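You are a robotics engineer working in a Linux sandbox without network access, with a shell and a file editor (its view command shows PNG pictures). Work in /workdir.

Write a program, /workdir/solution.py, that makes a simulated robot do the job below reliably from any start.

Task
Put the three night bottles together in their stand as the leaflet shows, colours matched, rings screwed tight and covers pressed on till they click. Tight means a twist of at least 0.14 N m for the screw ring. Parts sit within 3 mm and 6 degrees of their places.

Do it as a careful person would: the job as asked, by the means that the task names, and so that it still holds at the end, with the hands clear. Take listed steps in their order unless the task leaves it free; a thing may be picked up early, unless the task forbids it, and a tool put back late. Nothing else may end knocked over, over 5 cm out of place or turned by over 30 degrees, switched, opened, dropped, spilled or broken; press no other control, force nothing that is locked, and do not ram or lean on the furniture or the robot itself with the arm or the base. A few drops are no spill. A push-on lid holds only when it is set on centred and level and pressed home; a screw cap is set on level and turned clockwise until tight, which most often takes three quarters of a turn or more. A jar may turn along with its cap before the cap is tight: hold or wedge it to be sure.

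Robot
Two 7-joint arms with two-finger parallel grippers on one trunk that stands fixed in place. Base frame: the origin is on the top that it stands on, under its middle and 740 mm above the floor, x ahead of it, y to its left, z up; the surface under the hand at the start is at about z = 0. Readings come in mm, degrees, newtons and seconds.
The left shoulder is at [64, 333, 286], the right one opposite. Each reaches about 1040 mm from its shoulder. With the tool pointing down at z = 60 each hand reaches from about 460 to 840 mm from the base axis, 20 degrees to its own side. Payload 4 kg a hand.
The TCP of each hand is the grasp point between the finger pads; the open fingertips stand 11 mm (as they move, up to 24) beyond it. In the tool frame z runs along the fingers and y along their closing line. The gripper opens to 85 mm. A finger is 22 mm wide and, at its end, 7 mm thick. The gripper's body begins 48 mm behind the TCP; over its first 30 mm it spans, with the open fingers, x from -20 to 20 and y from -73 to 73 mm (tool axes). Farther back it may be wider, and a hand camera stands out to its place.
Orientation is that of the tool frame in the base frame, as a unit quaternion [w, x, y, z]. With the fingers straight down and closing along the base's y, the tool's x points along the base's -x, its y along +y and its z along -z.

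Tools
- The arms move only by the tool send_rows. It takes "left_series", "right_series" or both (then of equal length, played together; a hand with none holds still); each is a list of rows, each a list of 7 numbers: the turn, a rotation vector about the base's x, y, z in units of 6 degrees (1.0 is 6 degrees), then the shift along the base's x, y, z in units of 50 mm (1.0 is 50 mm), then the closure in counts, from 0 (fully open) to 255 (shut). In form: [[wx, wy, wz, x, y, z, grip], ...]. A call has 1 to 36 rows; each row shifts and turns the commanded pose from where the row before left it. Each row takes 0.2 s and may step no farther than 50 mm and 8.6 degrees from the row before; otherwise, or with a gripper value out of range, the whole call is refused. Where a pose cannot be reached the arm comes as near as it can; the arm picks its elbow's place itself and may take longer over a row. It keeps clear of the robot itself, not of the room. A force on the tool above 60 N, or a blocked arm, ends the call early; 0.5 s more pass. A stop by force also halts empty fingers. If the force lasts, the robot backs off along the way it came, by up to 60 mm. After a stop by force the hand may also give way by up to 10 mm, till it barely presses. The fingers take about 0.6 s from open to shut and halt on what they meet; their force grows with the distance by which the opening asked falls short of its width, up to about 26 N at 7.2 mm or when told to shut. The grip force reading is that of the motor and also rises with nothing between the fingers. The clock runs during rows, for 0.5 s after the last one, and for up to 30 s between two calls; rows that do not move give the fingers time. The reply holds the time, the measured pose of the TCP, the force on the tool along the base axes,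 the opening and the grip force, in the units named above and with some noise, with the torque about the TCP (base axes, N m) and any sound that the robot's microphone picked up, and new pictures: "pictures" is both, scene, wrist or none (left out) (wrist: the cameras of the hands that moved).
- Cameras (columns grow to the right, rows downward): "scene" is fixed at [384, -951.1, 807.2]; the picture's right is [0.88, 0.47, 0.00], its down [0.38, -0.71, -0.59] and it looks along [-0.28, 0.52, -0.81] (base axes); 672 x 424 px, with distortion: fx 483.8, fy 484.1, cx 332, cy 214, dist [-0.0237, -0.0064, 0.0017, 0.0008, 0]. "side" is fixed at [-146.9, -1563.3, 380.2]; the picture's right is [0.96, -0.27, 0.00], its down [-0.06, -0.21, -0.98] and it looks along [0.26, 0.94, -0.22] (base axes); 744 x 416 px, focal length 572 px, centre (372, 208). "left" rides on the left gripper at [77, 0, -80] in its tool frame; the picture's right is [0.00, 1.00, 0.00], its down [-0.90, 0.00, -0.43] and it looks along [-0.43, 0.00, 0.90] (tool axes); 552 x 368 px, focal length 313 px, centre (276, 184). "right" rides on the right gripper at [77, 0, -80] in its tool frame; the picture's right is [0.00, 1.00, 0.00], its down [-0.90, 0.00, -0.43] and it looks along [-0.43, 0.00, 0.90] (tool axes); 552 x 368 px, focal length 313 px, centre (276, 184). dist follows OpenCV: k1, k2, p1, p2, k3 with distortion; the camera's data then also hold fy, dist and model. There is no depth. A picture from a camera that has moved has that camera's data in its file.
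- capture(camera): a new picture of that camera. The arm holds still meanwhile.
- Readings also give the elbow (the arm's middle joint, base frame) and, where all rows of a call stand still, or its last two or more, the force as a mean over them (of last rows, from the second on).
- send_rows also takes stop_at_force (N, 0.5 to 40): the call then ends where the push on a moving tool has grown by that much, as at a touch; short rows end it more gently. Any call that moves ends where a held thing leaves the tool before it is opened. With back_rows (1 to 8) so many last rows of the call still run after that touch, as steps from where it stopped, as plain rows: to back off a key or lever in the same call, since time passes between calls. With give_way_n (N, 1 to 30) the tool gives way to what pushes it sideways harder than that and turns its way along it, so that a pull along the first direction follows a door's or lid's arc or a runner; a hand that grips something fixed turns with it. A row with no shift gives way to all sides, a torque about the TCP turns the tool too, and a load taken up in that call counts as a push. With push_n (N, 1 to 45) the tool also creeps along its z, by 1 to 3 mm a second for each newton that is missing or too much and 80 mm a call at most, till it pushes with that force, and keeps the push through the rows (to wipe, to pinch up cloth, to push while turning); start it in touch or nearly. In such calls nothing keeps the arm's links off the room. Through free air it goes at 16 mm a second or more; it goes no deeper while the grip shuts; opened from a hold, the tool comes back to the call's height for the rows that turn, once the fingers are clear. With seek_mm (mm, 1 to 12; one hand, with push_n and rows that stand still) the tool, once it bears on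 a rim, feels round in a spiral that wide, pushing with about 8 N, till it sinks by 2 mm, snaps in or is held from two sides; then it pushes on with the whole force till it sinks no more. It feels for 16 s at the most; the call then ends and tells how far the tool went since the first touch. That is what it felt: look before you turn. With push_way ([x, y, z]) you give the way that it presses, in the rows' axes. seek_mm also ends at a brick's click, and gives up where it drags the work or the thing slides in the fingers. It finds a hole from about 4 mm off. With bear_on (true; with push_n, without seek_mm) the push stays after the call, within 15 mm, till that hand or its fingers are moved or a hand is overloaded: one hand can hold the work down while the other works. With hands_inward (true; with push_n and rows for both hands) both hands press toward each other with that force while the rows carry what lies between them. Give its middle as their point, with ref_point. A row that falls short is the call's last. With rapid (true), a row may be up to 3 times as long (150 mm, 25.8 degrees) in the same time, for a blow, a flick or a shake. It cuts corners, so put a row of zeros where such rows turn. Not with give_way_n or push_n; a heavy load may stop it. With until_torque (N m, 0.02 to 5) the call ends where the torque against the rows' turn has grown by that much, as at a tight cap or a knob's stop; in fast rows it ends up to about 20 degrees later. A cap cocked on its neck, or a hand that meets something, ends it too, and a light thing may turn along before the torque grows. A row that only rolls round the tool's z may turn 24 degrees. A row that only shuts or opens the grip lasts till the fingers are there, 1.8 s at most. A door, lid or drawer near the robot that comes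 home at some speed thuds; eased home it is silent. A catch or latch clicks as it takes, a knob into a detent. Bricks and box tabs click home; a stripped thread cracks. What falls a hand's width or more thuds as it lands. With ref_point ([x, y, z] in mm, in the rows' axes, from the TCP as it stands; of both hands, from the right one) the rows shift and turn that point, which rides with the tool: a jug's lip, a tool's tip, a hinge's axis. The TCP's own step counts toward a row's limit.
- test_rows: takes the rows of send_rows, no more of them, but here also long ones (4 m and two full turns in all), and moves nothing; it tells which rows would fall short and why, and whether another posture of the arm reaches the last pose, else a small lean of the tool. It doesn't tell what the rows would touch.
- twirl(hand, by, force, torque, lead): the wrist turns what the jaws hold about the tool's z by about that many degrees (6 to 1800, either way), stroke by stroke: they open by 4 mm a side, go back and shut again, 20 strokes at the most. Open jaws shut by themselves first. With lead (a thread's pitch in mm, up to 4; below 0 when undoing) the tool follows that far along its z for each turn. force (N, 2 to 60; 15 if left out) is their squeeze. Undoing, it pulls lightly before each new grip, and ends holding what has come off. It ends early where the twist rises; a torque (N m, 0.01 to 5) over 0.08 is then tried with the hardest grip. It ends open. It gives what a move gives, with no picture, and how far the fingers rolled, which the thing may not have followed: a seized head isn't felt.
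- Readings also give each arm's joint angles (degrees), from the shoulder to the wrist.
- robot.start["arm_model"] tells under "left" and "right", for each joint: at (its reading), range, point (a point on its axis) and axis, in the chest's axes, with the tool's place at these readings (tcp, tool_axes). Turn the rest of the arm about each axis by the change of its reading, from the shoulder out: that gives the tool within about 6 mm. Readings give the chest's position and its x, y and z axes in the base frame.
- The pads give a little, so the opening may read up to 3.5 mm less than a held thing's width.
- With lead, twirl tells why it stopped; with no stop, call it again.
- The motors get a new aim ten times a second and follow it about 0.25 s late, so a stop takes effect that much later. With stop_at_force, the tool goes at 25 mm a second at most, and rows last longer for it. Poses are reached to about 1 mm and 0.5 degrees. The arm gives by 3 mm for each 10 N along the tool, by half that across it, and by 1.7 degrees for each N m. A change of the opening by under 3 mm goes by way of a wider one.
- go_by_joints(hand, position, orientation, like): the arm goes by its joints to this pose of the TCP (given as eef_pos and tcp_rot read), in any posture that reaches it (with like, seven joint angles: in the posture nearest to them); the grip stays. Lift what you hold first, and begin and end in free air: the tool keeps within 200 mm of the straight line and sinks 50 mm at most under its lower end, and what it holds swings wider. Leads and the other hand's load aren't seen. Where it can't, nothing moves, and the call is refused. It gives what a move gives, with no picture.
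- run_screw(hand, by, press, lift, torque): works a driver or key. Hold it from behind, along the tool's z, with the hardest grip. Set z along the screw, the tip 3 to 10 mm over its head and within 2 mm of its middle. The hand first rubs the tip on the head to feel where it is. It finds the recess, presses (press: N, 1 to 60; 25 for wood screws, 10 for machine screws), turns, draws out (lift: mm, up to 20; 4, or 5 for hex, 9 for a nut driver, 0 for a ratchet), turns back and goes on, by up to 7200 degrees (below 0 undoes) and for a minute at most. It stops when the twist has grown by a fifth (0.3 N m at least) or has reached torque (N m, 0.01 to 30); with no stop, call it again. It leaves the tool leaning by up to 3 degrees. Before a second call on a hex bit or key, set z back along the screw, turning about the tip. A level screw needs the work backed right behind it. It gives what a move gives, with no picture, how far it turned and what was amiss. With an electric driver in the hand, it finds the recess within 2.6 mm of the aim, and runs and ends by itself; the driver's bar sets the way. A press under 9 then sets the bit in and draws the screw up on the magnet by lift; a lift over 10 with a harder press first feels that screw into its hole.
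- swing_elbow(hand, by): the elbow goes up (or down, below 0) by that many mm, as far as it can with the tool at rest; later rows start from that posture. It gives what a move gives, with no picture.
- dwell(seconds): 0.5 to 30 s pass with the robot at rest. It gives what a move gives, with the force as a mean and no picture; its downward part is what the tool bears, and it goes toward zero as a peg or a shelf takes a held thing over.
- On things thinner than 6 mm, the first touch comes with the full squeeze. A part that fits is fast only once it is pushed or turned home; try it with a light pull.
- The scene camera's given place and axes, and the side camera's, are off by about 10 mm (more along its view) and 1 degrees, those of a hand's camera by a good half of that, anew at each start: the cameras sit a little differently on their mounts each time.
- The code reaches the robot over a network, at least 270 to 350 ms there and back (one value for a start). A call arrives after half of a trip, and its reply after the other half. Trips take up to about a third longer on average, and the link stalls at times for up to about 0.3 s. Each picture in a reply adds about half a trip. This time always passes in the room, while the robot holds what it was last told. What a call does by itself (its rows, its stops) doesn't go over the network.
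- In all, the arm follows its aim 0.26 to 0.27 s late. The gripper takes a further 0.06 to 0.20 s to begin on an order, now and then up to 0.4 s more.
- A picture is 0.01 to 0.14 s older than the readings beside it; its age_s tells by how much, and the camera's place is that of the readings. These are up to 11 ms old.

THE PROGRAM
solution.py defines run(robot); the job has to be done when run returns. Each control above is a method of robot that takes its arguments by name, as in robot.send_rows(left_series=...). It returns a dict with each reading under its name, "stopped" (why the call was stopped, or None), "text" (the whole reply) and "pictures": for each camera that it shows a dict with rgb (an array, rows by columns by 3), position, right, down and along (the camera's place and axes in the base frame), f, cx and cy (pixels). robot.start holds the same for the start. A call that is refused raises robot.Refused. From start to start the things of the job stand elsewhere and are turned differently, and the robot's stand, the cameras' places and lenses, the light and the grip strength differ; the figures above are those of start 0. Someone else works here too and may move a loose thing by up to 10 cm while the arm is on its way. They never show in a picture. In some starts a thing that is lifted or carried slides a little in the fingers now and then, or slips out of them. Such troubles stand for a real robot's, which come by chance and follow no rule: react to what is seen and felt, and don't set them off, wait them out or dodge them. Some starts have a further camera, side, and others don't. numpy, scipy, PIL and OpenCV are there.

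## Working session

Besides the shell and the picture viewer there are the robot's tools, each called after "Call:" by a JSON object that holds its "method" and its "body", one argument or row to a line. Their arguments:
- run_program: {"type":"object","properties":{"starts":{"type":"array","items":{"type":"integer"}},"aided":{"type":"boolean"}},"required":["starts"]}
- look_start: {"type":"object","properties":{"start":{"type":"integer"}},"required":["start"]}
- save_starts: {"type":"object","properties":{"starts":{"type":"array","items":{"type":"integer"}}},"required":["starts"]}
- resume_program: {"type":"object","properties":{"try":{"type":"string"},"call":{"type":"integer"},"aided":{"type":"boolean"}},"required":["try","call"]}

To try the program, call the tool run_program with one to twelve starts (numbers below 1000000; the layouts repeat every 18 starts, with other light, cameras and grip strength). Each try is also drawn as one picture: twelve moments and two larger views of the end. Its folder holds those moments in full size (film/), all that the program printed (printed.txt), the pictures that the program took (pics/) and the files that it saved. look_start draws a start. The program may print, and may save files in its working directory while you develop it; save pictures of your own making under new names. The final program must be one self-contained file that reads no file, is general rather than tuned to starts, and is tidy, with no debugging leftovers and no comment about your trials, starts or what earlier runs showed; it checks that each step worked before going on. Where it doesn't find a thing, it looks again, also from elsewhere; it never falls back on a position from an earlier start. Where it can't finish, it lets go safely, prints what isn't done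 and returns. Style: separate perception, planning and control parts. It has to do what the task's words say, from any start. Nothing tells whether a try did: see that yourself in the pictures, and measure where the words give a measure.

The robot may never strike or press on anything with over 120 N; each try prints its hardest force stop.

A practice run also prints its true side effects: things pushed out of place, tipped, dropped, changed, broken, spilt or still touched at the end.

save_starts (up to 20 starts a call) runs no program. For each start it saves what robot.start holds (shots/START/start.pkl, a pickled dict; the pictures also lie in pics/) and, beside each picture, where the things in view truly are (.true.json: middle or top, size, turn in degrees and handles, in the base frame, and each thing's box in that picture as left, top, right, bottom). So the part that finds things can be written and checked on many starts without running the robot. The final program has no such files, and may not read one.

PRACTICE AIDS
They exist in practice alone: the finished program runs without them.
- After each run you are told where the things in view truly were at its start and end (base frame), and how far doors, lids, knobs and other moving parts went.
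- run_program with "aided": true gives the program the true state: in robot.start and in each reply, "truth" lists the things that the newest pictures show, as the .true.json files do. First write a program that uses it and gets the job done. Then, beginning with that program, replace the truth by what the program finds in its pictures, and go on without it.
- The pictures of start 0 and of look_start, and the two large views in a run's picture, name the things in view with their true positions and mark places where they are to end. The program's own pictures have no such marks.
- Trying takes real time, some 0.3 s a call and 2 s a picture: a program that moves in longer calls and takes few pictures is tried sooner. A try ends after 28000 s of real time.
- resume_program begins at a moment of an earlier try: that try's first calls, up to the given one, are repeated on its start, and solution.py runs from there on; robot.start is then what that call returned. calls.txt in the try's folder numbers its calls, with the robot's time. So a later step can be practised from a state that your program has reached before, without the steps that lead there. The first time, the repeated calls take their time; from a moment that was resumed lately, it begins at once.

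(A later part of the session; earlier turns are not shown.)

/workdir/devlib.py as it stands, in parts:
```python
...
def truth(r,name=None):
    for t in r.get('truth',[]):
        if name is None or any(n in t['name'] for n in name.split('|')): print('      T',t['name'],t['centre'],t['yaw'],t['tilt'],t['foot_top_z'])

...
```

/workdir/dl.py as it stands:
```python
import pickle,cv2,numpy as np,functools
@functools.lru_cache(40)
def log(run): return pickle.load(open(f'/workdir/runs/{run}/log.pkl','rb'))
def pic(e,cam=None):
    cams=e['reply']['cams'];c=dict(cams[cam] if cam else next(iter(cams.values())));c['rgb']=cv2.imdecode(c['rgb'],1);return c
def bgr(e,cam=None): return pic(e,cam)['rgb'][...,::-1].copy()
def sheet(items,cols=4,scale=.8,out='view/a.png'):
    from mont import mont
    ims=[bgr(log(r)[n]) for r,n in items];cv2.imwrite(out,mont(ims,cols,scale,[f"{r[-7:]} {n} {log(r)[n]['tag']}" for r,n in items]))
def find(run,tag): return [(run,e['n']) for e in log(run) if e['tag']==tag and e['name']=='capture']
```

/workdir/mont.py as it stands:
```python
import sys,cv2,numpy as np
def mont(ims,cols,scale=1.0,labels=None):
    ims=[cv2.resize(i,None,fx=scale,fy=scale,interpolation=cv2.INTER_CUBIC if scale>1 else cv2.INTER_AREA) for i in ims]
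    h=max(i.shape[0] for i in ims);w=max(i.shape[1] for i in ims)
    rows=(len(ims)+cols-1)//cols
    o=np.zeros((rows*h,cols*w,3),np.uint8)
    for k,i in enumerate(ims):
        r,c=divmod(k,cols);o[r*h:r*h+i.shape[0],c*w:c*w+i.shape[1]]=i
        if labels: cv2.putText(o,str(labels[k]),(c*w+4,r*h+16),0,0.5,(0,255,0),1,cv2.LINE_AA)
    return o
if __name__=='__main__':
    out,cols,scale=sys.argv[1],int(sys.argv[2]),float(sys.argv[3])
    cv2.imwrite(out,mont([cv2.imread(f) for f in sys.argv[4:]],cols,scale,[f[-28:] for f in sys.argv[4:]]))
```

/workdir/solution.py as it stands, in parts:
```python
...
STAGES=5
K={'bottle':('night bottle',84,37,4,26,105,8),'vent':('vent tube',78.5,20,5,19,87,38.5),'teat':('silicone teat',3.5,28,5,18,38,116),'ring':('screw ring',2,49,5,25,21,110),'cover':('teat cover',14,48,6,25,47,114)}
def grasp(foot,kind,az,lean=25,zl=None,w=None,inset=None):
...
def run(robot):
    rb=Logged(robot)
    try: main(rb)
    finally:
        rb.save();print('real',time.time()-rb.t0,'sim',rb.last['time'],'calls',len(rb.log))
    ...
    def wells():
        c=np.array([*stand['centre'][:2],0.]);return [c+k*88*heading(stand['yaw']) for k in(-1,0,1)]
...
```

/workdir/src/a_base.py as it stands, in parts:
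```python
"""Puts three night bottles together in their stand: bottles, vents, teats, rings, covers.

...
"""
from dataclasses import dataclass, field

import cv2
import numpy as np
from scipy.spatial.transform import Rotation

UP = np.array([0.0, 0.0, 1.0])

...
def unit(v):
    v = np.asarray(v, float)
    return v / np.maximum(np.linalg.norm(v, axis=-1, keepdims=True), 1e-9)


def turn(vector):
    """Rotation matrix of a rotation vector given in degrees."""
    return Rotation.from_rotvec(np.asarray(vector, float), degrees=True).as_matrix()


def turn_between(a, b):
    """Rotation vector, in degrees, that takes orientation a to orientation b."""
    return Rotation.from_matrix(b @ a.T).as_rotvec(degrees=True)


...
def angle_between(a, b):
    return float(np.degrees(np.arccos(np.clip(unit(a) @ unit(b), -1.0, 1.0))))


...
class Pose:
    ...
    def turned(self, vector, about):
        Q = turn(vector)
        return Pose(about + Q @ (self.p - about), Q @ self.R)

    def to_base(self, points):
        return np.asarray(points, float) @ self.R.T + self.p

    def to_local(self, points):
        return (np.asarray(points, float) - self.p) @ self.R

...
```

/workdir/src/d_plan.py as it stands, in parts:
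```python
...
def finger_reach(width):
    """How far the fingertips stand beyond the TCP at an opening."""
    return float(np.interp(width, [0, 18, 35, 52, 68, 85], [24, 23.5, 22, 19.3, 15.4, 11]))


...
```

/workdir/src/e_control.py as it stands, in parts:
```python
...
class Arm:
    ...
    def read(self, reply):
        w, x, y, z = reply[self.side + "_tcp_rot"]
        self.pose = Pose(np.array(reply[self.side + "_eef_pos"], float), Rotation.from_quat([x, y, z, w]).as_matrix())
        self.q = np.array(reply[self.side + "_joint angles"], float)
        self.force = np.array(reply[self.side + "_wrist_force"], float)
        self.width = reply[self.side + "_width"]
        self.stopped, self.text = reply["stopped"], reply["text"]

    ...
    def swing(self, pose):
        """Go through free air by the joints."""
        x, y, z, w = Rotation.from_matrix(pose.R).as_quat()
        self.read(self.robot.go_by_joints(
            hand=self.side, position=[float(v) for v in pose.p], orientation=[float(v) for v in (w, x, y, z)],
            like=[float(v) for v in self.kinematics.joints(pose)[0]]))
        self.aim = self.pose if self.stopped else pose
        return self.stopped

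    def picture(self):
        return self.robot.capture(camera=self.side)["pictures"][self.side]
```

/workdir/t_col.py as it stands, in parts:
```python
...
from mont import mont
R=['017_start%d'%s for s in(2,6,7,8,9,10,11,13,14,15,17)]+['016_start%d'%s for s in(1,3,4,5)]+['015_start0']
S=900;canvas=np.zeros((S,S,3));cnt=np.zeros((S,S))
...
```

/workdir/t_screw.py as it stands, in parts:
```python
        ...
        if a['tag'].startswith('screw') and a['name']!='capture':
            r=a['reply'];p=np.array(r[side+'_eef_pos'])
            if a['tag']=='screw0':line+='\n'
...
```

View /workdir/view/a.png

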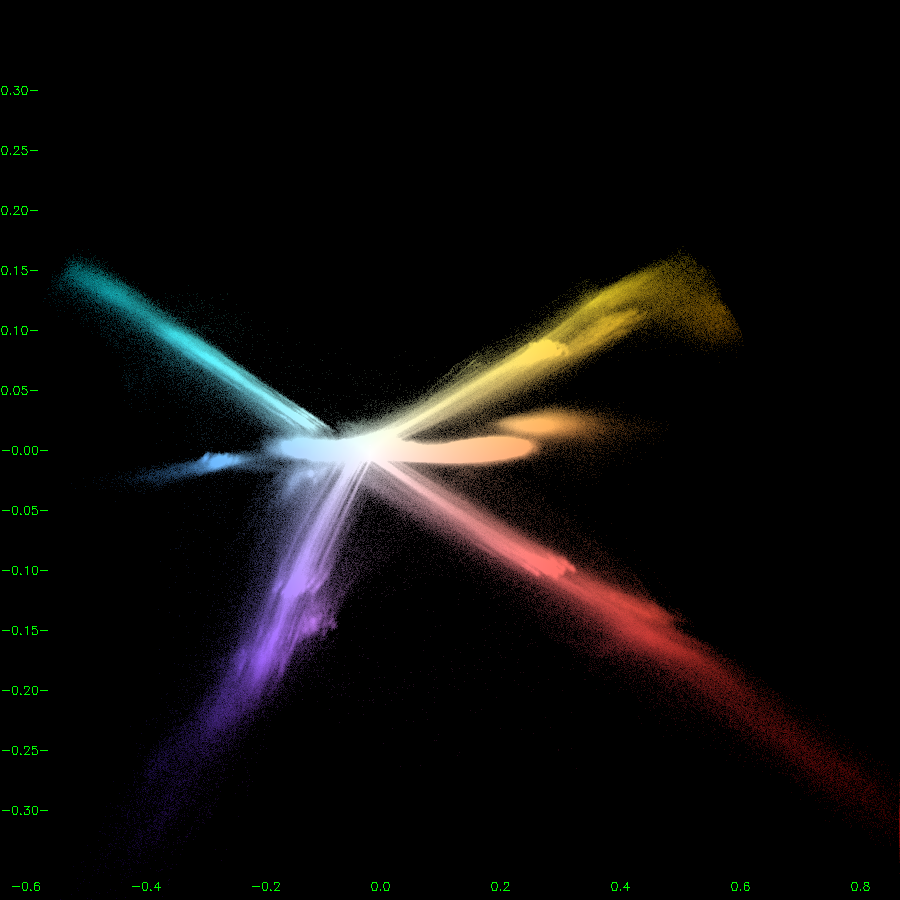

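View /workdir/view/b.png

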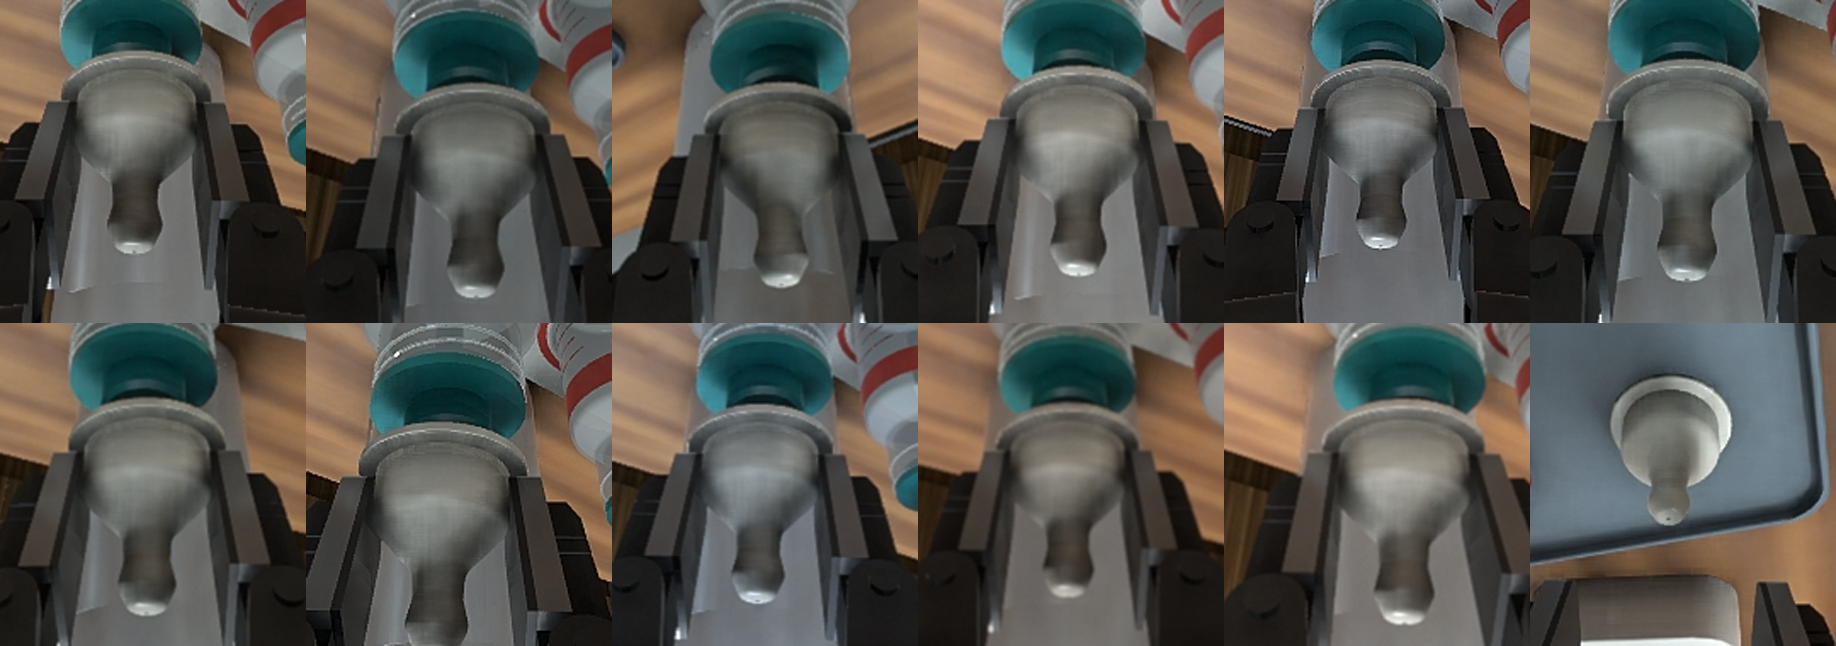

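```bash
cd /workdir; cat > src/b_parts.py <<'E'


# ======================================================================================
# The parts
# ======================================================================================

class Shape:
    """A solid of revolution, given by its section: (radius, height) pairs, anticlockwise.

    `creases` are the corners of the section that show as lines, and `band` is the pair of
    corners between which a clear part is painted.
    """
    CELL = 0.25

    def __init__(self, name, section, creases=(), band=None):
        self.name, self.creases, self.band = name, creases, band
        self.section = np.array(section, float)
        self.radius, self.height = self.section.max(axis=0)
        self.bore = self.section[:, 0].min()
        self.sides = np.roll(self.section, -1, axis=0) - self.section
        self.normals = unit(self.sides[:, ::-1] * [1, -1])
        margin = 8
        solid = np.zeros((int(self.height / self.CELL) + 2 * margin, 2 * int(self.radius / self.CELL) + 4 * margin), np.uint8)
        middle = solid.shape[1] // 2
        for sign in (1, -1):
            cv2.fillPoly(solid, [np.round(self.section * [sign, 1] / self.CELL + [middle, margin]).astype(np.int32)], 1)
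        self.core, self.margin = cv2.erode(solid, np.ones((5, 5), np.uint8))[:, middle:].astype(bool), margin

    def contains(self, points):
        r = np.minimum(np.hypot(points[..., 0], points[..., 1]) / self.CELL, self.core.shape[1] - 1)
        z = np.clip(points[..., 2] / self.CELL + self.margin, 0, self.core.shape[0] - 1)
        return self.core[z.astype(int), r.astype(int)]


BOTTLE = Shape("bottle", [(0, 0), (23, 0), (26, 3), (26, 56), (26, 68), (26, 74), (24, 79), (18.5, 84),
                          (18.5, 105), (15.5, 105), (15.5, 84), (0, 84)], creases=(8, 9), band=(3, 4))
VENT = Shape("vent", [(0, 0), (3.75, 0), (3.75, 60), (14, 71), (14, 74), (19, 74), (19, 77), (10, 77), (10, 87),
                      (4, 87), (4, 78), (0, 78)], creases=(8, 9))
TEAT = Shape("teat", [(0, 0), (18.25, 0), (18.25, 2), (14, 2), (14, 13), (11.5, 17.5), (5.5, 24), (4.75, 27),
                      (5.7, 33), (4.6, 36.3), (2.3, 37.7), (0, 38)])
RING = Shape("ring", [(20, 0), (24.5, 0), (24.5, 11.5), (21.3, 11.5), (21.3, 19), (19.8, 20.5), (15, 20.5),
                      (15, 18), (20, 18)])
COVER = Shape("cover", [(0, 0), (24.7, 0), (24.2, 10), (22.5, 30), (21, 38), (18.5, 43), (14, 46), (0, 47)])
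WELL = Shape("well", [(31, 0), (34.5, 0), (34.5, 0.05), (31, 0.05)])

COLOURS = ("yellow", "red", "purple")
STAND_SIZE = (270.0, 96.0, 32.0)
WELL_SPACING = 88.0


@dataclass(eq=False)
class Part:
    """A part and where it is: the pose's origin is its foot, the pose's z its axis."""
    shape: Shape
    colour: str
    pose: Pose

    def pieces(self):
        return [self]

    @property
    def axis(self):
        return self.pose.R[:, 2]

    @property
    def middle(self):
        return self.pose.p + self.shape.height / 2 * self.axis

    @property
    def tilt(self):
        return angle_between(self.axis, UP)

    def __str__(self):
        return f"{self.colour} {self.shape.name}" if self.colour in COLOURS else self.shape.name


@dataclass(eq=False)
class Stand:
    """The stand: the pose's origin is the middle of its top, the pose's x runs along its wells."""
    colours: tuple
    pose: Pose

    def pieces(self):
        return [Part(WELL, colour, Pose(self.well(colour), self.pose.R)) for colour in self.colours]

    def well(self, colour):
        return self.pose.to_base([(self.colours.index(colour) - 1) * WELL_SPACING, 0, 0])

    @property
    def middle(self):
        return self.pose.p


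def standing(foot, axis=UP):
    """The pose of a part with this foot and axis."""
    axis = unit(axis)
    x = unit(np.cross([0, 1, 0] if abs(axis[1]) < 0.9 else [1, 0, 0], axis))
    return Pose(np.asarray(foot, float), np.column_stack([x, np.cross(axis, x), axis]))
E
cat > src/c_see.py <<'E'


# ======================================================================================
# Perception: cameras and pictures
# ======================================================================================

GREEN_SIGN = {"yellow": 1, "teal": 1, "red": -1, "purple": -1}
DIRECTIONS = 8


class Eye:
    """A hand camera: how it sits on the hand, and the mix of its channels that cancels grey and wood."""

    def __init__(self, picture, tool):
        stated = self.stated_pose(picture)
        self.mount = Pose(tool.to_local(stated.p), tool.R.T @ stated.R)
        self.shift, self.twist = np.zeros(3), np.eye(3)
        self.green = np.array([-0.357, 0.812, -0.462])

    @staticmethod
    def stated_pose(picture):
        u, _, v = np.linalg.svd(np.column_stack([picture["right"], picture["down"], picture["along"]]))
        return Pose(np.array(picture["position"], float), u @ v)

    def balance(self, picture):
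        pixels = cv2.resize(np.asarray(picture["rgb"]), None, fx=0.25, fy=0.25, interpolation=cv2.INTER_AREA)
        pixels = pixels.reshape(-1, 3).astype(float)
        pixels = pixels[(pixels.max(axis=1) > 50) & (pixels.max(axis=1) < 245)]
        pixels /= pixels.sum(axis=1, keepdims=True)
        for width in (0.02, 0.015, 0.01, 0.01, 0.01):
            weights = np.exp(-(pixels @ self.green / width) ** 2)
            scatter = (pixels * weights[:, None]).T @ pixels + 0.2 * (np.eye(3) - np.outer(self.green, self.green))
            green = np.linalg.eigh(scatter)[1][:, 0]
            self.green = green * np.sign(green[1])


class View:
    """One picture of a hand camera."""

    def __init__(self, picture, eye, width):
        self.eye, self.width, self.stated = eye, width, Eye.stated_pose(picture)
        R = self.stated.R @ eye.mount.R.T
        self.tool = Pose(self.stated.p - R @ eye.mount.p, R)
        self.focal = np.array([picture["f"], picture.get("fy", picture["f"])], float)
        self.centre = np.array([picture["cx"], picture["cy"]], float) - 0.5
        self.distortion = np.array(picture.get("dist", np.zeros(5)), float)
        self.rgb = cv2.GaussianBlur(np.asarray(picture["rgb"], np.float32), (0, 0), 0.7)
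        self.size = np.array(self.rgb.shape[1::-1])
        self.green = cv2.GaussianBlur(self.rgb @ eye.green.astype(np.float32), (0, 0), 0.5)

    @property
    def camera(self):
        return Pose(self.stated.to_base(self.eye.shift), self.stated.R @ self.eye.twist)

    def project(self, points):
        local = self.camera.to_local(points)
        depth = np.maximum(local[..., 2], 1.0)
        x, y = np.clip(local[..., 0] / depth, -1.6, 1.6), np.clip(local[..., 1] / depth, -1.6, 1.6)
        k1, k2, p1, p2, k3 = self.distortion
        r2 = x * x + y * y
        scale = 1 + r2 * (k1 + r2 * (k2 + r2 * k3))
        bent = [x * scale + 2 * p1 * x * y + p2 * (r2 + 2 * x * x), y * scale + p1 * (r2 + 2 * y * y) + 2 * p2 * x * y]
        return np.stack(bent, axis=-1) * self.focal + self.centre

    def ray(self, pixel):
        flat = cv2.undistortPoints(((np.asarray(pixel, float) - self.centre) / self.focal).reshape(1, 1, 2),
                                   np.eye(3), self.distortion).ravel()
        return unit(self.camera.R @ [flat[0], flat[1], 1.0])

    def on_level(self, pixel, z):
        ray, origin = self.ray(pixel), self.camera.p
        return origin + ray * (z - origin[2]) / min(ray[2], -1e-3)

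    def shows(self, points, border=3):
        """Which points are in the picture and not behind the fingers."""
        pixels = self.project(points)
        seen = np.all((pixels > border) & (pixels < self.size - 1 - border), axis=-1)
        origin, tip, half = self.tool.to_local(self.camera.p), finger_reach(self.width), self.width / 2
        rays = self.tool.to_local(points) - origin
        rays[np.abs(rays) < 1e-6] = 1e-6
        for low, high in (((-12, half + 0.3, tip - 38), (12, half + 9, tip + 1)),
                          ((-15, half + 6, -60), (15, half + 22, tip - 16)),
                          ((-21, half + 2, -75), (21, 76, tip - 33))):
            for side in (1, -1):
                a, b = (np.multiply(low, (1, side, 1)) - origin) / rays, (np.multiply(high, (1, side, 1)) - origin) / rays
                enter, leave = np.minimum(a, b).max(axis=-1), np.maximum(a, b).min(axis=-1)
                seen &= ~((enter < leave) & (enter < 1) & (leave > 0))
        return seen

    @cached_property
    def masks(self):
        """For each colour of the parts, the pixels that have it."""
        total = self.rgb.sum(axis=2) + 25
        warmth, green = (self.rgb[..., 0] - self.rgb[..., 2]) / total, self.green / total
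        return {"yellow": (green > 0.022 + 0.05 * warmth) & (warmth > 0.03),
                "teal": (green > 0.028) & (warmth < -0.06),
                "red": (green < -0.028) & (warmth > 0.02),
                "purple": (green < -0.032) & (warmth <= 0.02),
                "white": (np.abs(green) < 0.02) & (warmth > -0.035) & (warmth < 0.075) & (total > 200)}

    @cached_property
    def edge_maps(self):
        """Edge strength near each pixel by direction: plain edges first, then those of green against magenta."""
        dx, dy = (cv2.Sobel(np.dstack([self.rgb, self.green]), -1, *order) / 8 for order in ((1, 0), (0, 1)))
        plain, signed = [], []
        for angle in np.arange(DIRECTIONS) * np.pi / DIRECTIONS:
            slope = np.float32(np.cos(angle)) * dx + np.float32(np.sin(angle)) * dy
            plain.append(plain_strength(slope[..., :3]))
            signed.append(slope[..., 3])
        maps = plain + [colour_strength(-s) for s in signed] + [colour_strength(s) for s in signed]
        return np.stack([cv2.blur(cv2.dilate((255 * m).astype(np.uint8), np.ones((3, 3))), (3, 3)) for m in maps])


def plain_strength(slope):
    size = np.sum(slope * slope, axis=-1)
    return size / (size + 7.0 ** 2)


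def colour_strength(slope):
    size = np.maximum(slope, 0) ** 2
    return size / (size + 2.2 ** 2)


# ======================================================================================
# Perception: fitting shapes to edges
# ======================================================================================

@dataclass
class Contour:
    """Points on the edges of a thing as a view should show them."""
    points: np.ndarray   # in the base frame
    pixels: np.ndarray
    normals: np.ndarray  # across the edge in the picture, outward
    pulls: np.ndarray    # pixels along the normal for each mm that the point moves
    signs: np.ndarray    # the sign of the green channel inside the edge; 0 for a plain edge

    def __len__(self):
        return len(self.points)


def edges_of(shape, eye, spacing):
    """The edges of a shape seen from `eye`, all in its own frame: points, outward directions, and
    which of them part the shape's colour from what lies behind it."""
    distance, bearing = max(np.hypot(eye[0], eye[1]), 1e-6), np.arctan2(eye[1], eye[0])
    rows = []
    for i, ((r, z), side, normal) in enumerate(zip(shape.section, shape.sides, shape.normals)):
        banded = shape.band is not None and i == shape.band[0]
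        if abs(normal[0]) > 1e-6 and r + side[0] / 2 > 0.1:
            cosine = (r - normal[1] * (eye[2] - z) / normal[0]) / distance
            if abs(cosine) < 1 and normal[0] > 0:
                count = int(np.ceil(np.hypot(*side) * distance / np.linalg.norm(eye) / spacing))
                along = np.repeat((np.arange(count) + 0.5) / count, 2)
                angles = np.tile([1.0, -1.0], count) * np.arccos(cosine)
                rows.append(np.column_stack([r + along * side[0], z + along * side[1], angles, np.tile(
                    [*normal, side[0], 0, side[1], banded, 0], (2 * count, 1))]))
        if r < 0.1:
            continue
        count = int(np.ceil(2 * np.pi * r / spacing))
        angles = (np.arange(count) + 0.5) * 2 * np.pi / count
        before = shape.normals[i - 1]
        faces = [n[0] * (distance * np.cos(angles) - r) + n[1] * (eye[2] - z) > 0 for n in (before, normal)]
        painted = shape.band is not None and i in shape.band
        if painted:
            keep, outward = faces[0], (0, -1 if banded else 1)
        elif before[0] * normal[1] - before[1] * normal[0] > 0:
            keep, outward = faces[0] | faces[1] if i in shape.creases else faces[0] ^ faces[1], before + normal
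        else:
            continue
        rows.append(np.column_stack([np.tile([r, z], (count, 1)), angles, np.tile([*outward, 0, 1, 0, painted], (count, 1)),
                                     faces[0] & faces[1]])[keep])
    r, z, angles, out_r, out_z, run_r, run_round, run_z, painted, inner = np.vstack(rows).T
    radial = np.column_stack([np.cos(angles + bearing), np.sin(angles + bearing), np.zeros(len(r))])
    points = r[:, None] * radial + z[:, None] * UP
    sight = unit(eye - points)
    tangents = run_r[:, None] * radial + run_round[:, None] * np.cross(UP, radial) + run_z[:, None] * UP
    across = unit(np.cross(tangents, sight))
    across *= np.sign(np.sum(across * (out_r[:, None] * radial + out_z[:, None] * UP), axis=1))[:, None]
    steps = np.arange(1.0, np.hypot(2 * shape.radius, shape.height), 1.5)[:, None, None]
    visible = ~shape.contains(points + steps * sight).any(axis=0)
    if shape.band is None:
        painted = ~shape.contains(points - steps * sight).any(axis=0) & (inner == 0)
    return points[visible], across[visible], painted.astype(bool)[visible]


def contour_of(thing, view, floor=-np.inf):
    """The contour of a part or of the stand in a view, leaving out what is lower than `floor`."""
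    camera, found = view.camera, []
    for part in thing.pieces():
        spacing = 3.0 * max(np.linalg.norm(part.middle - camera.p), 60) / view.focal[0]
        points, across, painted = edges_of(part.shape, part.pose.to_local(camera.p), spacing)
        found.append((part.pose.to_base(points), across @ part.pose.R.T, painted * GREEN_SIGN.get(part.colour, 0)))
    points, across, signs = (np.concatenate(column) for column in zip(*found))
    keep = view.shows(points) & (points[:, 2] > floor)
    points, across, signs = points[keep], across[keep], signs[keep]
    pixels = view.project(points)
    tangents = unit(view.project(points + 0.1 * unit(np.cross(across, points - camera.p))) - pixels)
    step = (view.project(points + 0.1 * across) - pixels) / 0.1
    step -= tangents * np.sum(step * tangents, axis=1, keepdims=True)
    return Contour(points, pixels, unit(step), across * np.linalg.norm(step, axis=1, keepdims=True), signs)


def measure(contour, view, reach):
    """For each point of a contour: how many pixels out its edge lies, and how clear that edge is."""
    offsets = np.arange(-2 * reach - 1.5, 2 * reach + 1.6, 0.5)
    at = (contour.pixels[:, None] + offsets[:, None] * contour.normals[:, None]).astype(np.float32)
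    rgb, green = (cv2.remap(image, at[..., 0], at[..., 1], cv2.INTER_LINEAR, borderMode=cv2.BORDER_REPLICATE)
                  for image in (view.rgb, view.green))
    plain, coloured = rgb[:, 2:] - rgb[:, :-2], (green[:, :-2] - green[:, 2:]) * contour.signs[:, None]
    is_plain = contour.signs[:, None] == 0
    slope = np.where(is_plain, np.linalg.norm(plain, axis=2), coloured)
    strength = np.where(is_plain, plain_strength(plain), colour_strength(coloured))[:, 1:-1]
    before, here, after, offsets = slope[:, :-2], slope[:, 1:-1], slope[:, 2:], offsets[2:-2]
    merit = ((here >= before) & (here > after)) * strength * np.sqrt(np.abs(here)) * np.exp(-0.5 * (offsets / reach) ** 2)
    pick = np.arange(len(contour)), merit.argmax(axis=1)
    fine = 0.25 * (after[pick] - before[pick]) / np.maximum(2 * here[pick] - before[pick] - after[pick], 1e-6)
    return offsets[pick[1]] + np.clip(fine, -0.25, 0.25), strength[pick] * (merit[pick] > 0)


@dataclass
class Freedom:
    """How far a thing may be from where it is taken to be: shifts along and turns about `axes`."""
    shift: tuple
    twist: tuple = (0, 0, 0)
    axes: np.ndarray = field(default_factory=lambda: np.eye(3))
    floor: float = -np.inf

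    @property
    def spread(self):
        return np.array([*self.shift, *self.twist], float)


def levers(points, pulls, pivot, axes):
    """Pixels along the normals for each mm of shift and each degree of turn about the pivot."""
    return np.hstack([pulls @ axes, np.radians(np.cross(points - pivot, pulls)) @ axes])


def displace(thing, change, axes):
    pose = thing.pose.turned(axes @ change[3:], thing.middle)
    thing.pose = Pose(pose.p + axes @ change[:3], pose.R)


def refine(things, views, freedoms, reaches=(3, 2, 1.3, 1, 1), calibrate=False):
    """Move the things, and with `calibrate` the camera on its mount, till their edges meet those in the views."""
    spread = np.concatenate([f.spread for f in freedoms] + [np.array([6, 6, 6, 1, 1, 1]) * calibrate])
    total, eye = np.zeros(len(spread)), views[0].eye
    for reach in reaches:
        blocks = []
        for (i, thing), view in product(enumerate(things), views):
            contour = contour_of(thing, view, freedoms[i].floor)
            if len(contour) < 6:
                continue
            offsets, clarity = measure(contour, view, reach)
            rows = np.zeros((len(contour), len(spread)))
            rows[:, 6 * i:6 * i + 6] = levers(contour.points, contour.pulls, thing.middle, freedoms[i].axes)
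            rows[:, -6:] = -levers(contour.points, contour.pulls, view.camera.p, view.camera.R)
            blocks.append((rows * spread, offsets, clarity * np.where(contour.signs == 0, 0.5, 1.0)))
        if not blocks:
            return
        rows, offsets, clarity = (np.concatenate(column) for column in zip(*blocks))
        step = np.zeros(len(spread))
        for scale in (reach, 0.7 * reach, 0.5 * reach):
            weights = clarity / (1 + ((offsets - rows @ step) / scale) ** 2) ** 2
            step = np.linalg.solve((rows.T * weights) @ rows + np.eye(len(spread)), rows.T @ (weights * offsets) - total)
        total += step
        change = (step * spread).reshape(-1, 6)
        for thing, freedom, part in zip(things, freedoms, change):
            displace(thing, part, freedom.axes)
        eye.shift, eye.twist = eye.shift + eye.twist @ change[-1, :3], eye.twist @ turn(change[-1, 3:])


def support(thing, views, floor=-np.inf):
    """The share of a thing's outline that the views confirm, from 0 to 1."""
    votes, count = 0.0, 0.0
    for view in views:
        contour = contour_of(thing, view, floor)
        if len(contour) >= 6:
            offsets, clarity = measure(contour, view, 1.0)
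            weights = np.where(contour.signs == 0, 0.3 if contour.signs.any() else 1.0, 1.0)
            votes += np.sum(weights * clarity * np.exp(-(offsets / 1.2) ** 4))
            count += weights.sum()
    return votes / count if count > 6 else 0.0


def guesses(thing, view, freedom, count):
    """The likeliest changes of a thing's pose within its freedom, by the edges in one view."""
    contour = contour_of(thing, view, freedom.floor)
    if len(contour) < 6:
        return []
    changes = (2 * qmc.Halton(6, scramble=False).random(4000) - 1) * freedom.spread
    changes[0] = 0
    every = slice(None, None, max(1, len(contour) // 100))
    points, pixels, normals, signs = (a[every] for a in (contour.points, contour.pixels, contour.normals, contour.signs))
    motions = [np.tile(axis, (len(points), 1)) for axis in freedom.axes.T]
    motions += [np.radians(np.cross(axis, points - thing.middle)) for axis in freedom.axes.T]
    flow = np.stack([view.project(points + motion) - pixels for motion in motions])
    at = np.clip(np.rint(pixels + np.tensordot(changes, flow, 1)).astype(int), 0, view.size - 1)
    inward = normals * np.where(signs == 0, 1, signs)[:, None]
    direction = np.rint(np.arctan2(inward[:, 1], inward[:, 0]) * DIRECTIONS / np.pi).astype(int)
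    layer = np.where(signs == 0, direction % DIRECTIONS, DIRECTIONS + direction % (2 * DIRECTIONS))
    scores = view.edge_maps[layer, at[..., 1], at[..., 0]] @ np.where(signs == 0, 0.4, 1.0)
    best = []
    for _ in range(count):
        i = scores.argmax()
        best.append(changes[i])
        scores[np.abs(at - at[i]).mean(axis=(1, 2)) < 2.0] = -1
    return best


def track(thing, views, freedom, tries=3):
    """Fit a thing near where it is taken to be; gives its best pose and that pose's support."""
    results = []
    for change in [np.zeros(6)] + guesses(thing, views[-1], freedom, tries):
        trial = copy(thing)
        displace(trial, change, freedom.axes)
        refine([trial], views, [freedom])
        results.append((trial.pose, support(trial, views, freedom.floor)))
    return max(results, key=lambda result: result[1])
E
python3 - <<'E'
s=open('/workdir/src/a_base.py').read()
s=s.replace("from dataclasses import dataclass, field\n","from copy import copy\nfrom dataclasses import dataclass, field\nfrom functools import cached_property\nfrom itertools import combinations, permutations, product\n").replace("import Rotation\n","import Rotation\nfrom scipy.stats import qmc\n")
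open('/workdir/src/a_base.py','w').write(s)
E
cat > dv.py <<'E'
"""Development helpers for perception on logged runs."""
import glob,os,time
from dl import *
from mont import mont
exec(compile(''.join(open(f).read() for f in sorted(glob.glob('/workdir/src/[a-d]*.py'))),'core','exec'))
np.set_printoptions(precision=2,suppress=True,linewidth=190,sign=' ')
FULL=['017_start%d'%s for s in(2,6,7,8,9,10,11,13,14,15,17)]+['015_start0'];SHORT=['016_start%d'%s for s in(1,3,4,5)]
SH={'night bottle':BOTTLE,'vent tube':VENT,'silicone teat':TEAT,'screw ring':RING,'teat cover':COVER}
qm=lambda q:Rotation.from_quat([*q[1:],q[0]]).as_matrix()
def side_of(run): return 'left' if int(run.split('start')[1])%18==7 else 'right'
def new_eye(run):
    e=log(run)[0];s=side_of(run);r=e['reply'];E=Eye(pic(e,s),Pose(np.array(r[s+'_eef_pos']),qm(r[s+'_tcp_rot'])));return E
def view_of(run,n,eye):
    e=log(run)[n];v=View(pic(e),eye,e['reply'][side_of(run)+'_width']);v.e=e;return v
def colour_at(part,v):
    if part.shape is VENT:return 'teal'
    if part.shape is TEAT:return 'white'
    best=[]
    for c in COLOURS:
        P=part.pose.to_base([[r*np.cos(a),r*np.sin(a),z] for a in np.arange(0,6.28,.3) for r,z in {'bottle':[(26,62)],'ring':[(19,20),(23,6)],'cover':[(15,40),(20,25)],'well':[(33,0),(30,0),(36,0)]}[part.shape.name]])
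        u=np.clip(v.project(P).astype(int),0,v.size-1);best.append(v.masks[c][u[:,1],u[:,0]].sum())
    return COLOURS[int(np.argmax(best))]
def truth_parts(v,name=None):
    out=[]
    for t in v.e['reply']['truth']:
        if t['name'] in SH and (name is None or name in SH[t['name']].name):
            sh=SH[t['name']];c=np.array(t['centre']);z=(c[2]-sh.height/2+(t['foot_top_z'][0]+t['foot_top_z'][1]-sh.height)/2)/2 if t['tilt']==0 else c[2]-sh.height/2
            if abs(z-4)<.9:z=4.
            p=Part(sh,'',standing([c[0],c[1],z]));p.colour=colour_at(p,v);p.t=t;out.append(p)
    return out
def truth_stand(v):
    t=[t for t in v.e['reply']['truth'] if 'stand' in t['name']]
    return Stand(COLOURS,Pose(np.array([*t[0]['centre'][:2],32.]),turn([0,0,t[0]['yaw']]))) if t else None
def overlay(v,things,crop=None,scale=3,floor=-np.inf,text=''):
    im=bgr(v.e);im=np.clip((im/255.)**.75*270,0,255).astype(np.uint8);im=cv2.resize(im,None,fx=scale,fy=scale,interpolation=cv2.INTER_CUBIC);allp=[]
    for t in things:
        c=contour_of(t,v,floor);allp.append(c.pixels)
        for p,s in zip(c.pixels,c.signs):cv2.circle(im,tuple(np.rint(((p+.5)*scale-.5)*16).astype(int)),14,(0,255,0) if s else (0,0,255),-1,cv2.LINE_AA,4)
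    if crop:
        P=np.vstack(allp);m=(P.min(0)+P.max(0))/2 if len(P) else v.size/2;m=np.clip(m,crop/2,v.size-crop/2);x,y=((m-crop/2)*scale).astype(int);im=im[y:y+int(crop*scale),x:x+int(crop*scale)].copy()
    cv2.putText(im,text,(3,14),0,.5,(0,255,255),1,cv2.LINE_AA)
    return im
def calibrate(run,verbose=False):
    E=new_eye(run);ns=[n for _,n in find(run,'survey')+find(run,'calib')]
    E.balance(pic(log(run)[ns[2]]));V=[view_of(run,n,E) for n in ns];S=truth_stand(V[-1]);S0=copy(S)
    for v in V[2:]:
        pose,sc=track(S,[v],Freedom((15,15,0),(0,0,2)));v.own=pose
    # first step from per-view offsets
    refine([S],V[2:],[Freedom((5,5,0),(0,0,2))],reaches=(8,6,4,3,2,1.3,1,1),calibrate=True)
    if verbose:print(run,'shift',E.shift,'twist',Rotation.from_matrix(E.twist).as_rotvec(degrees=True),'stand err',S.pose.p-S0.pose.p,turn_between(S0.pose.R,S.pose.R)[2].round(2),'sup',[round(support(S,[v]),2) for v in V[2:]])
    return E,S,V
E
python3 - <<'E'
from dv import *
t=time.time()
for r in FULL+SHORT:E,S,V=calibrate(r,True)
print(time.time()-t)
cv2.imwrite('view/a.png',mont([overlay(v,[S],scale=1.7) for v in V[2:]],2))
E
```

```text
017_start2 shift [ 2.01  5.56 -6.89] twist [-0.4   0.81 -0.74] stand err [-0.52  0.    0.  ] 0.2 sup [np.float64(0.77), np.float64(0.78), np.float64(0.73), np.float64(0.78)]
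017_start6 shift [-1.9  -0.18 -2.75] twist [ 0.35 -0.22  0.14] stand err [ 0.17 -0.51  0.  ] -0.31 sup [np.float64(0.71), np.float64(0.72), np.float64(0.72), np.float64(0.77)]
017_start7 shift [-3.98 -1.74 -8.93] twist [-0.11  0.11  0.87] stand err [-0.9  -1.14  0.  ] -0.42 sup [np.float64(0.68), np.float64(0.72), np.float64(0.72), np.float64(0.74), np.float64(0.78)]
017_start8 shift [-1.38  2.02 -4.86] twist [-0.3  -0.16 -0.68] stand err [ 0.41  0.08  0.  ] 0.12 sup [np.float64(0.76), np.float64(0.74), np.float64(0.73), np.float64(0.72)]
017_start9 shift [ -1.07   3.98 -17.31] twist [-0.26  0.15  0.25] stand err [-0.25  0.01  0.  ] 0.01 sup [np.float64(0.79), np.float64(0.78), np.float64(0.71), np.float64(0.8)]
017_start10 shift [-1.5   2.26  0.17] twist [-0.39 -0.03  0.16] stand err [ 0.97  0.04  0.  ] -0.31 sup [np.float64(0.78), np.float64(0.77), np.float64(0.71), np.float64(0.76)]
017_start11 shift [ 0.56  1.16 -1.11] twist [-0.   -0.12  0.88] stand err [-0.08  1.18  0.  ] 0.01 sup [np.float64(0.69), np.float64(0.69), np.float64(0.71), np.float64(0.69)]
017_start13 shift [ 3.41 -2.15  6.97] twist [ 0.46 -0.07 -0.17] stand err [ 0.15 -0.99  0.  ] 0.52 sup [np.float64(0.79), np.float64(0.77), np.float64(0.7), np.float64(0.74)]
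017_start14 shift [  3.04  -0.76 -11.2 ] twist [ 0.06 -0.7  -0.55] stand err [ 0.29  0.07  0.  ] 0.44 sup [np.float64(0.74), np.float64(0.73), np.float64(0.72), np.float64(0.78)]
017_start15 shift [ -0.89  -0.18 -13.74] twist [ 0.01  0.52  0.28] stand err [-0.65  1.26  0.  ] -0.23 sup [np.float64(0.63), np.float64(0.71), np.float64(0.68), np.float64(0.68)]
017_start17 shift [-5.51  1.33  3.12] twist [-0.14 -0.13 -0.57] stand err [-1.03  0.51  0.  ] -0.21 sup [np.float64(0.67), np.float64(0.72), np.float64(0.68), np.float64(0.76)]
015_start0 shift [-1.1   1.61 -8.  ] twist [ 0.22  0.39  0.34] stand err [-0.16 -1.09  0.  ] 0.56 sup [np.float64(0.71), np.float64(0.75), np.float64(0.7), np.float64(0.76)]
016_start1 shift [-2.14  5.31  2.53] twist [-0.47  0.29 -0.38] stand err [-0.73  0.72  0.  ] 0.32 sup [np.float64(0.79), np.float64(0.76), np.float64(0.72), np.float64(0.75)]
016_start3 shift [-0.35 -4.73 -1.16] twist [-0.13  0.11  0.37] stand err [-0.17  0.93  0.  ] 0.25 sup [np.float64(0.79), np.float64(0.75), np.float64(0.73), np.float64(0.78)]
016_start4 shift [-5.96  0.27 12.3 ] twist [ 0.06  0.27  0.08] stand err [ 0.46 -0.37  0.  ] -0.5 sup [np.float64(0.65), np.float64(0.65), np.float64(0.66), np.float64(0.66)]
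016_start5 shift [-5.84 -1.33 -2.86] twist [ 0.19  0.36 -0.41] stand err [ 0.71  0.73  0.  ] -0.29 sup [np.float64(0.73), np.float64(0.73), np.float64(0.71), np.float64(0.72)]
17.313369035720825
```

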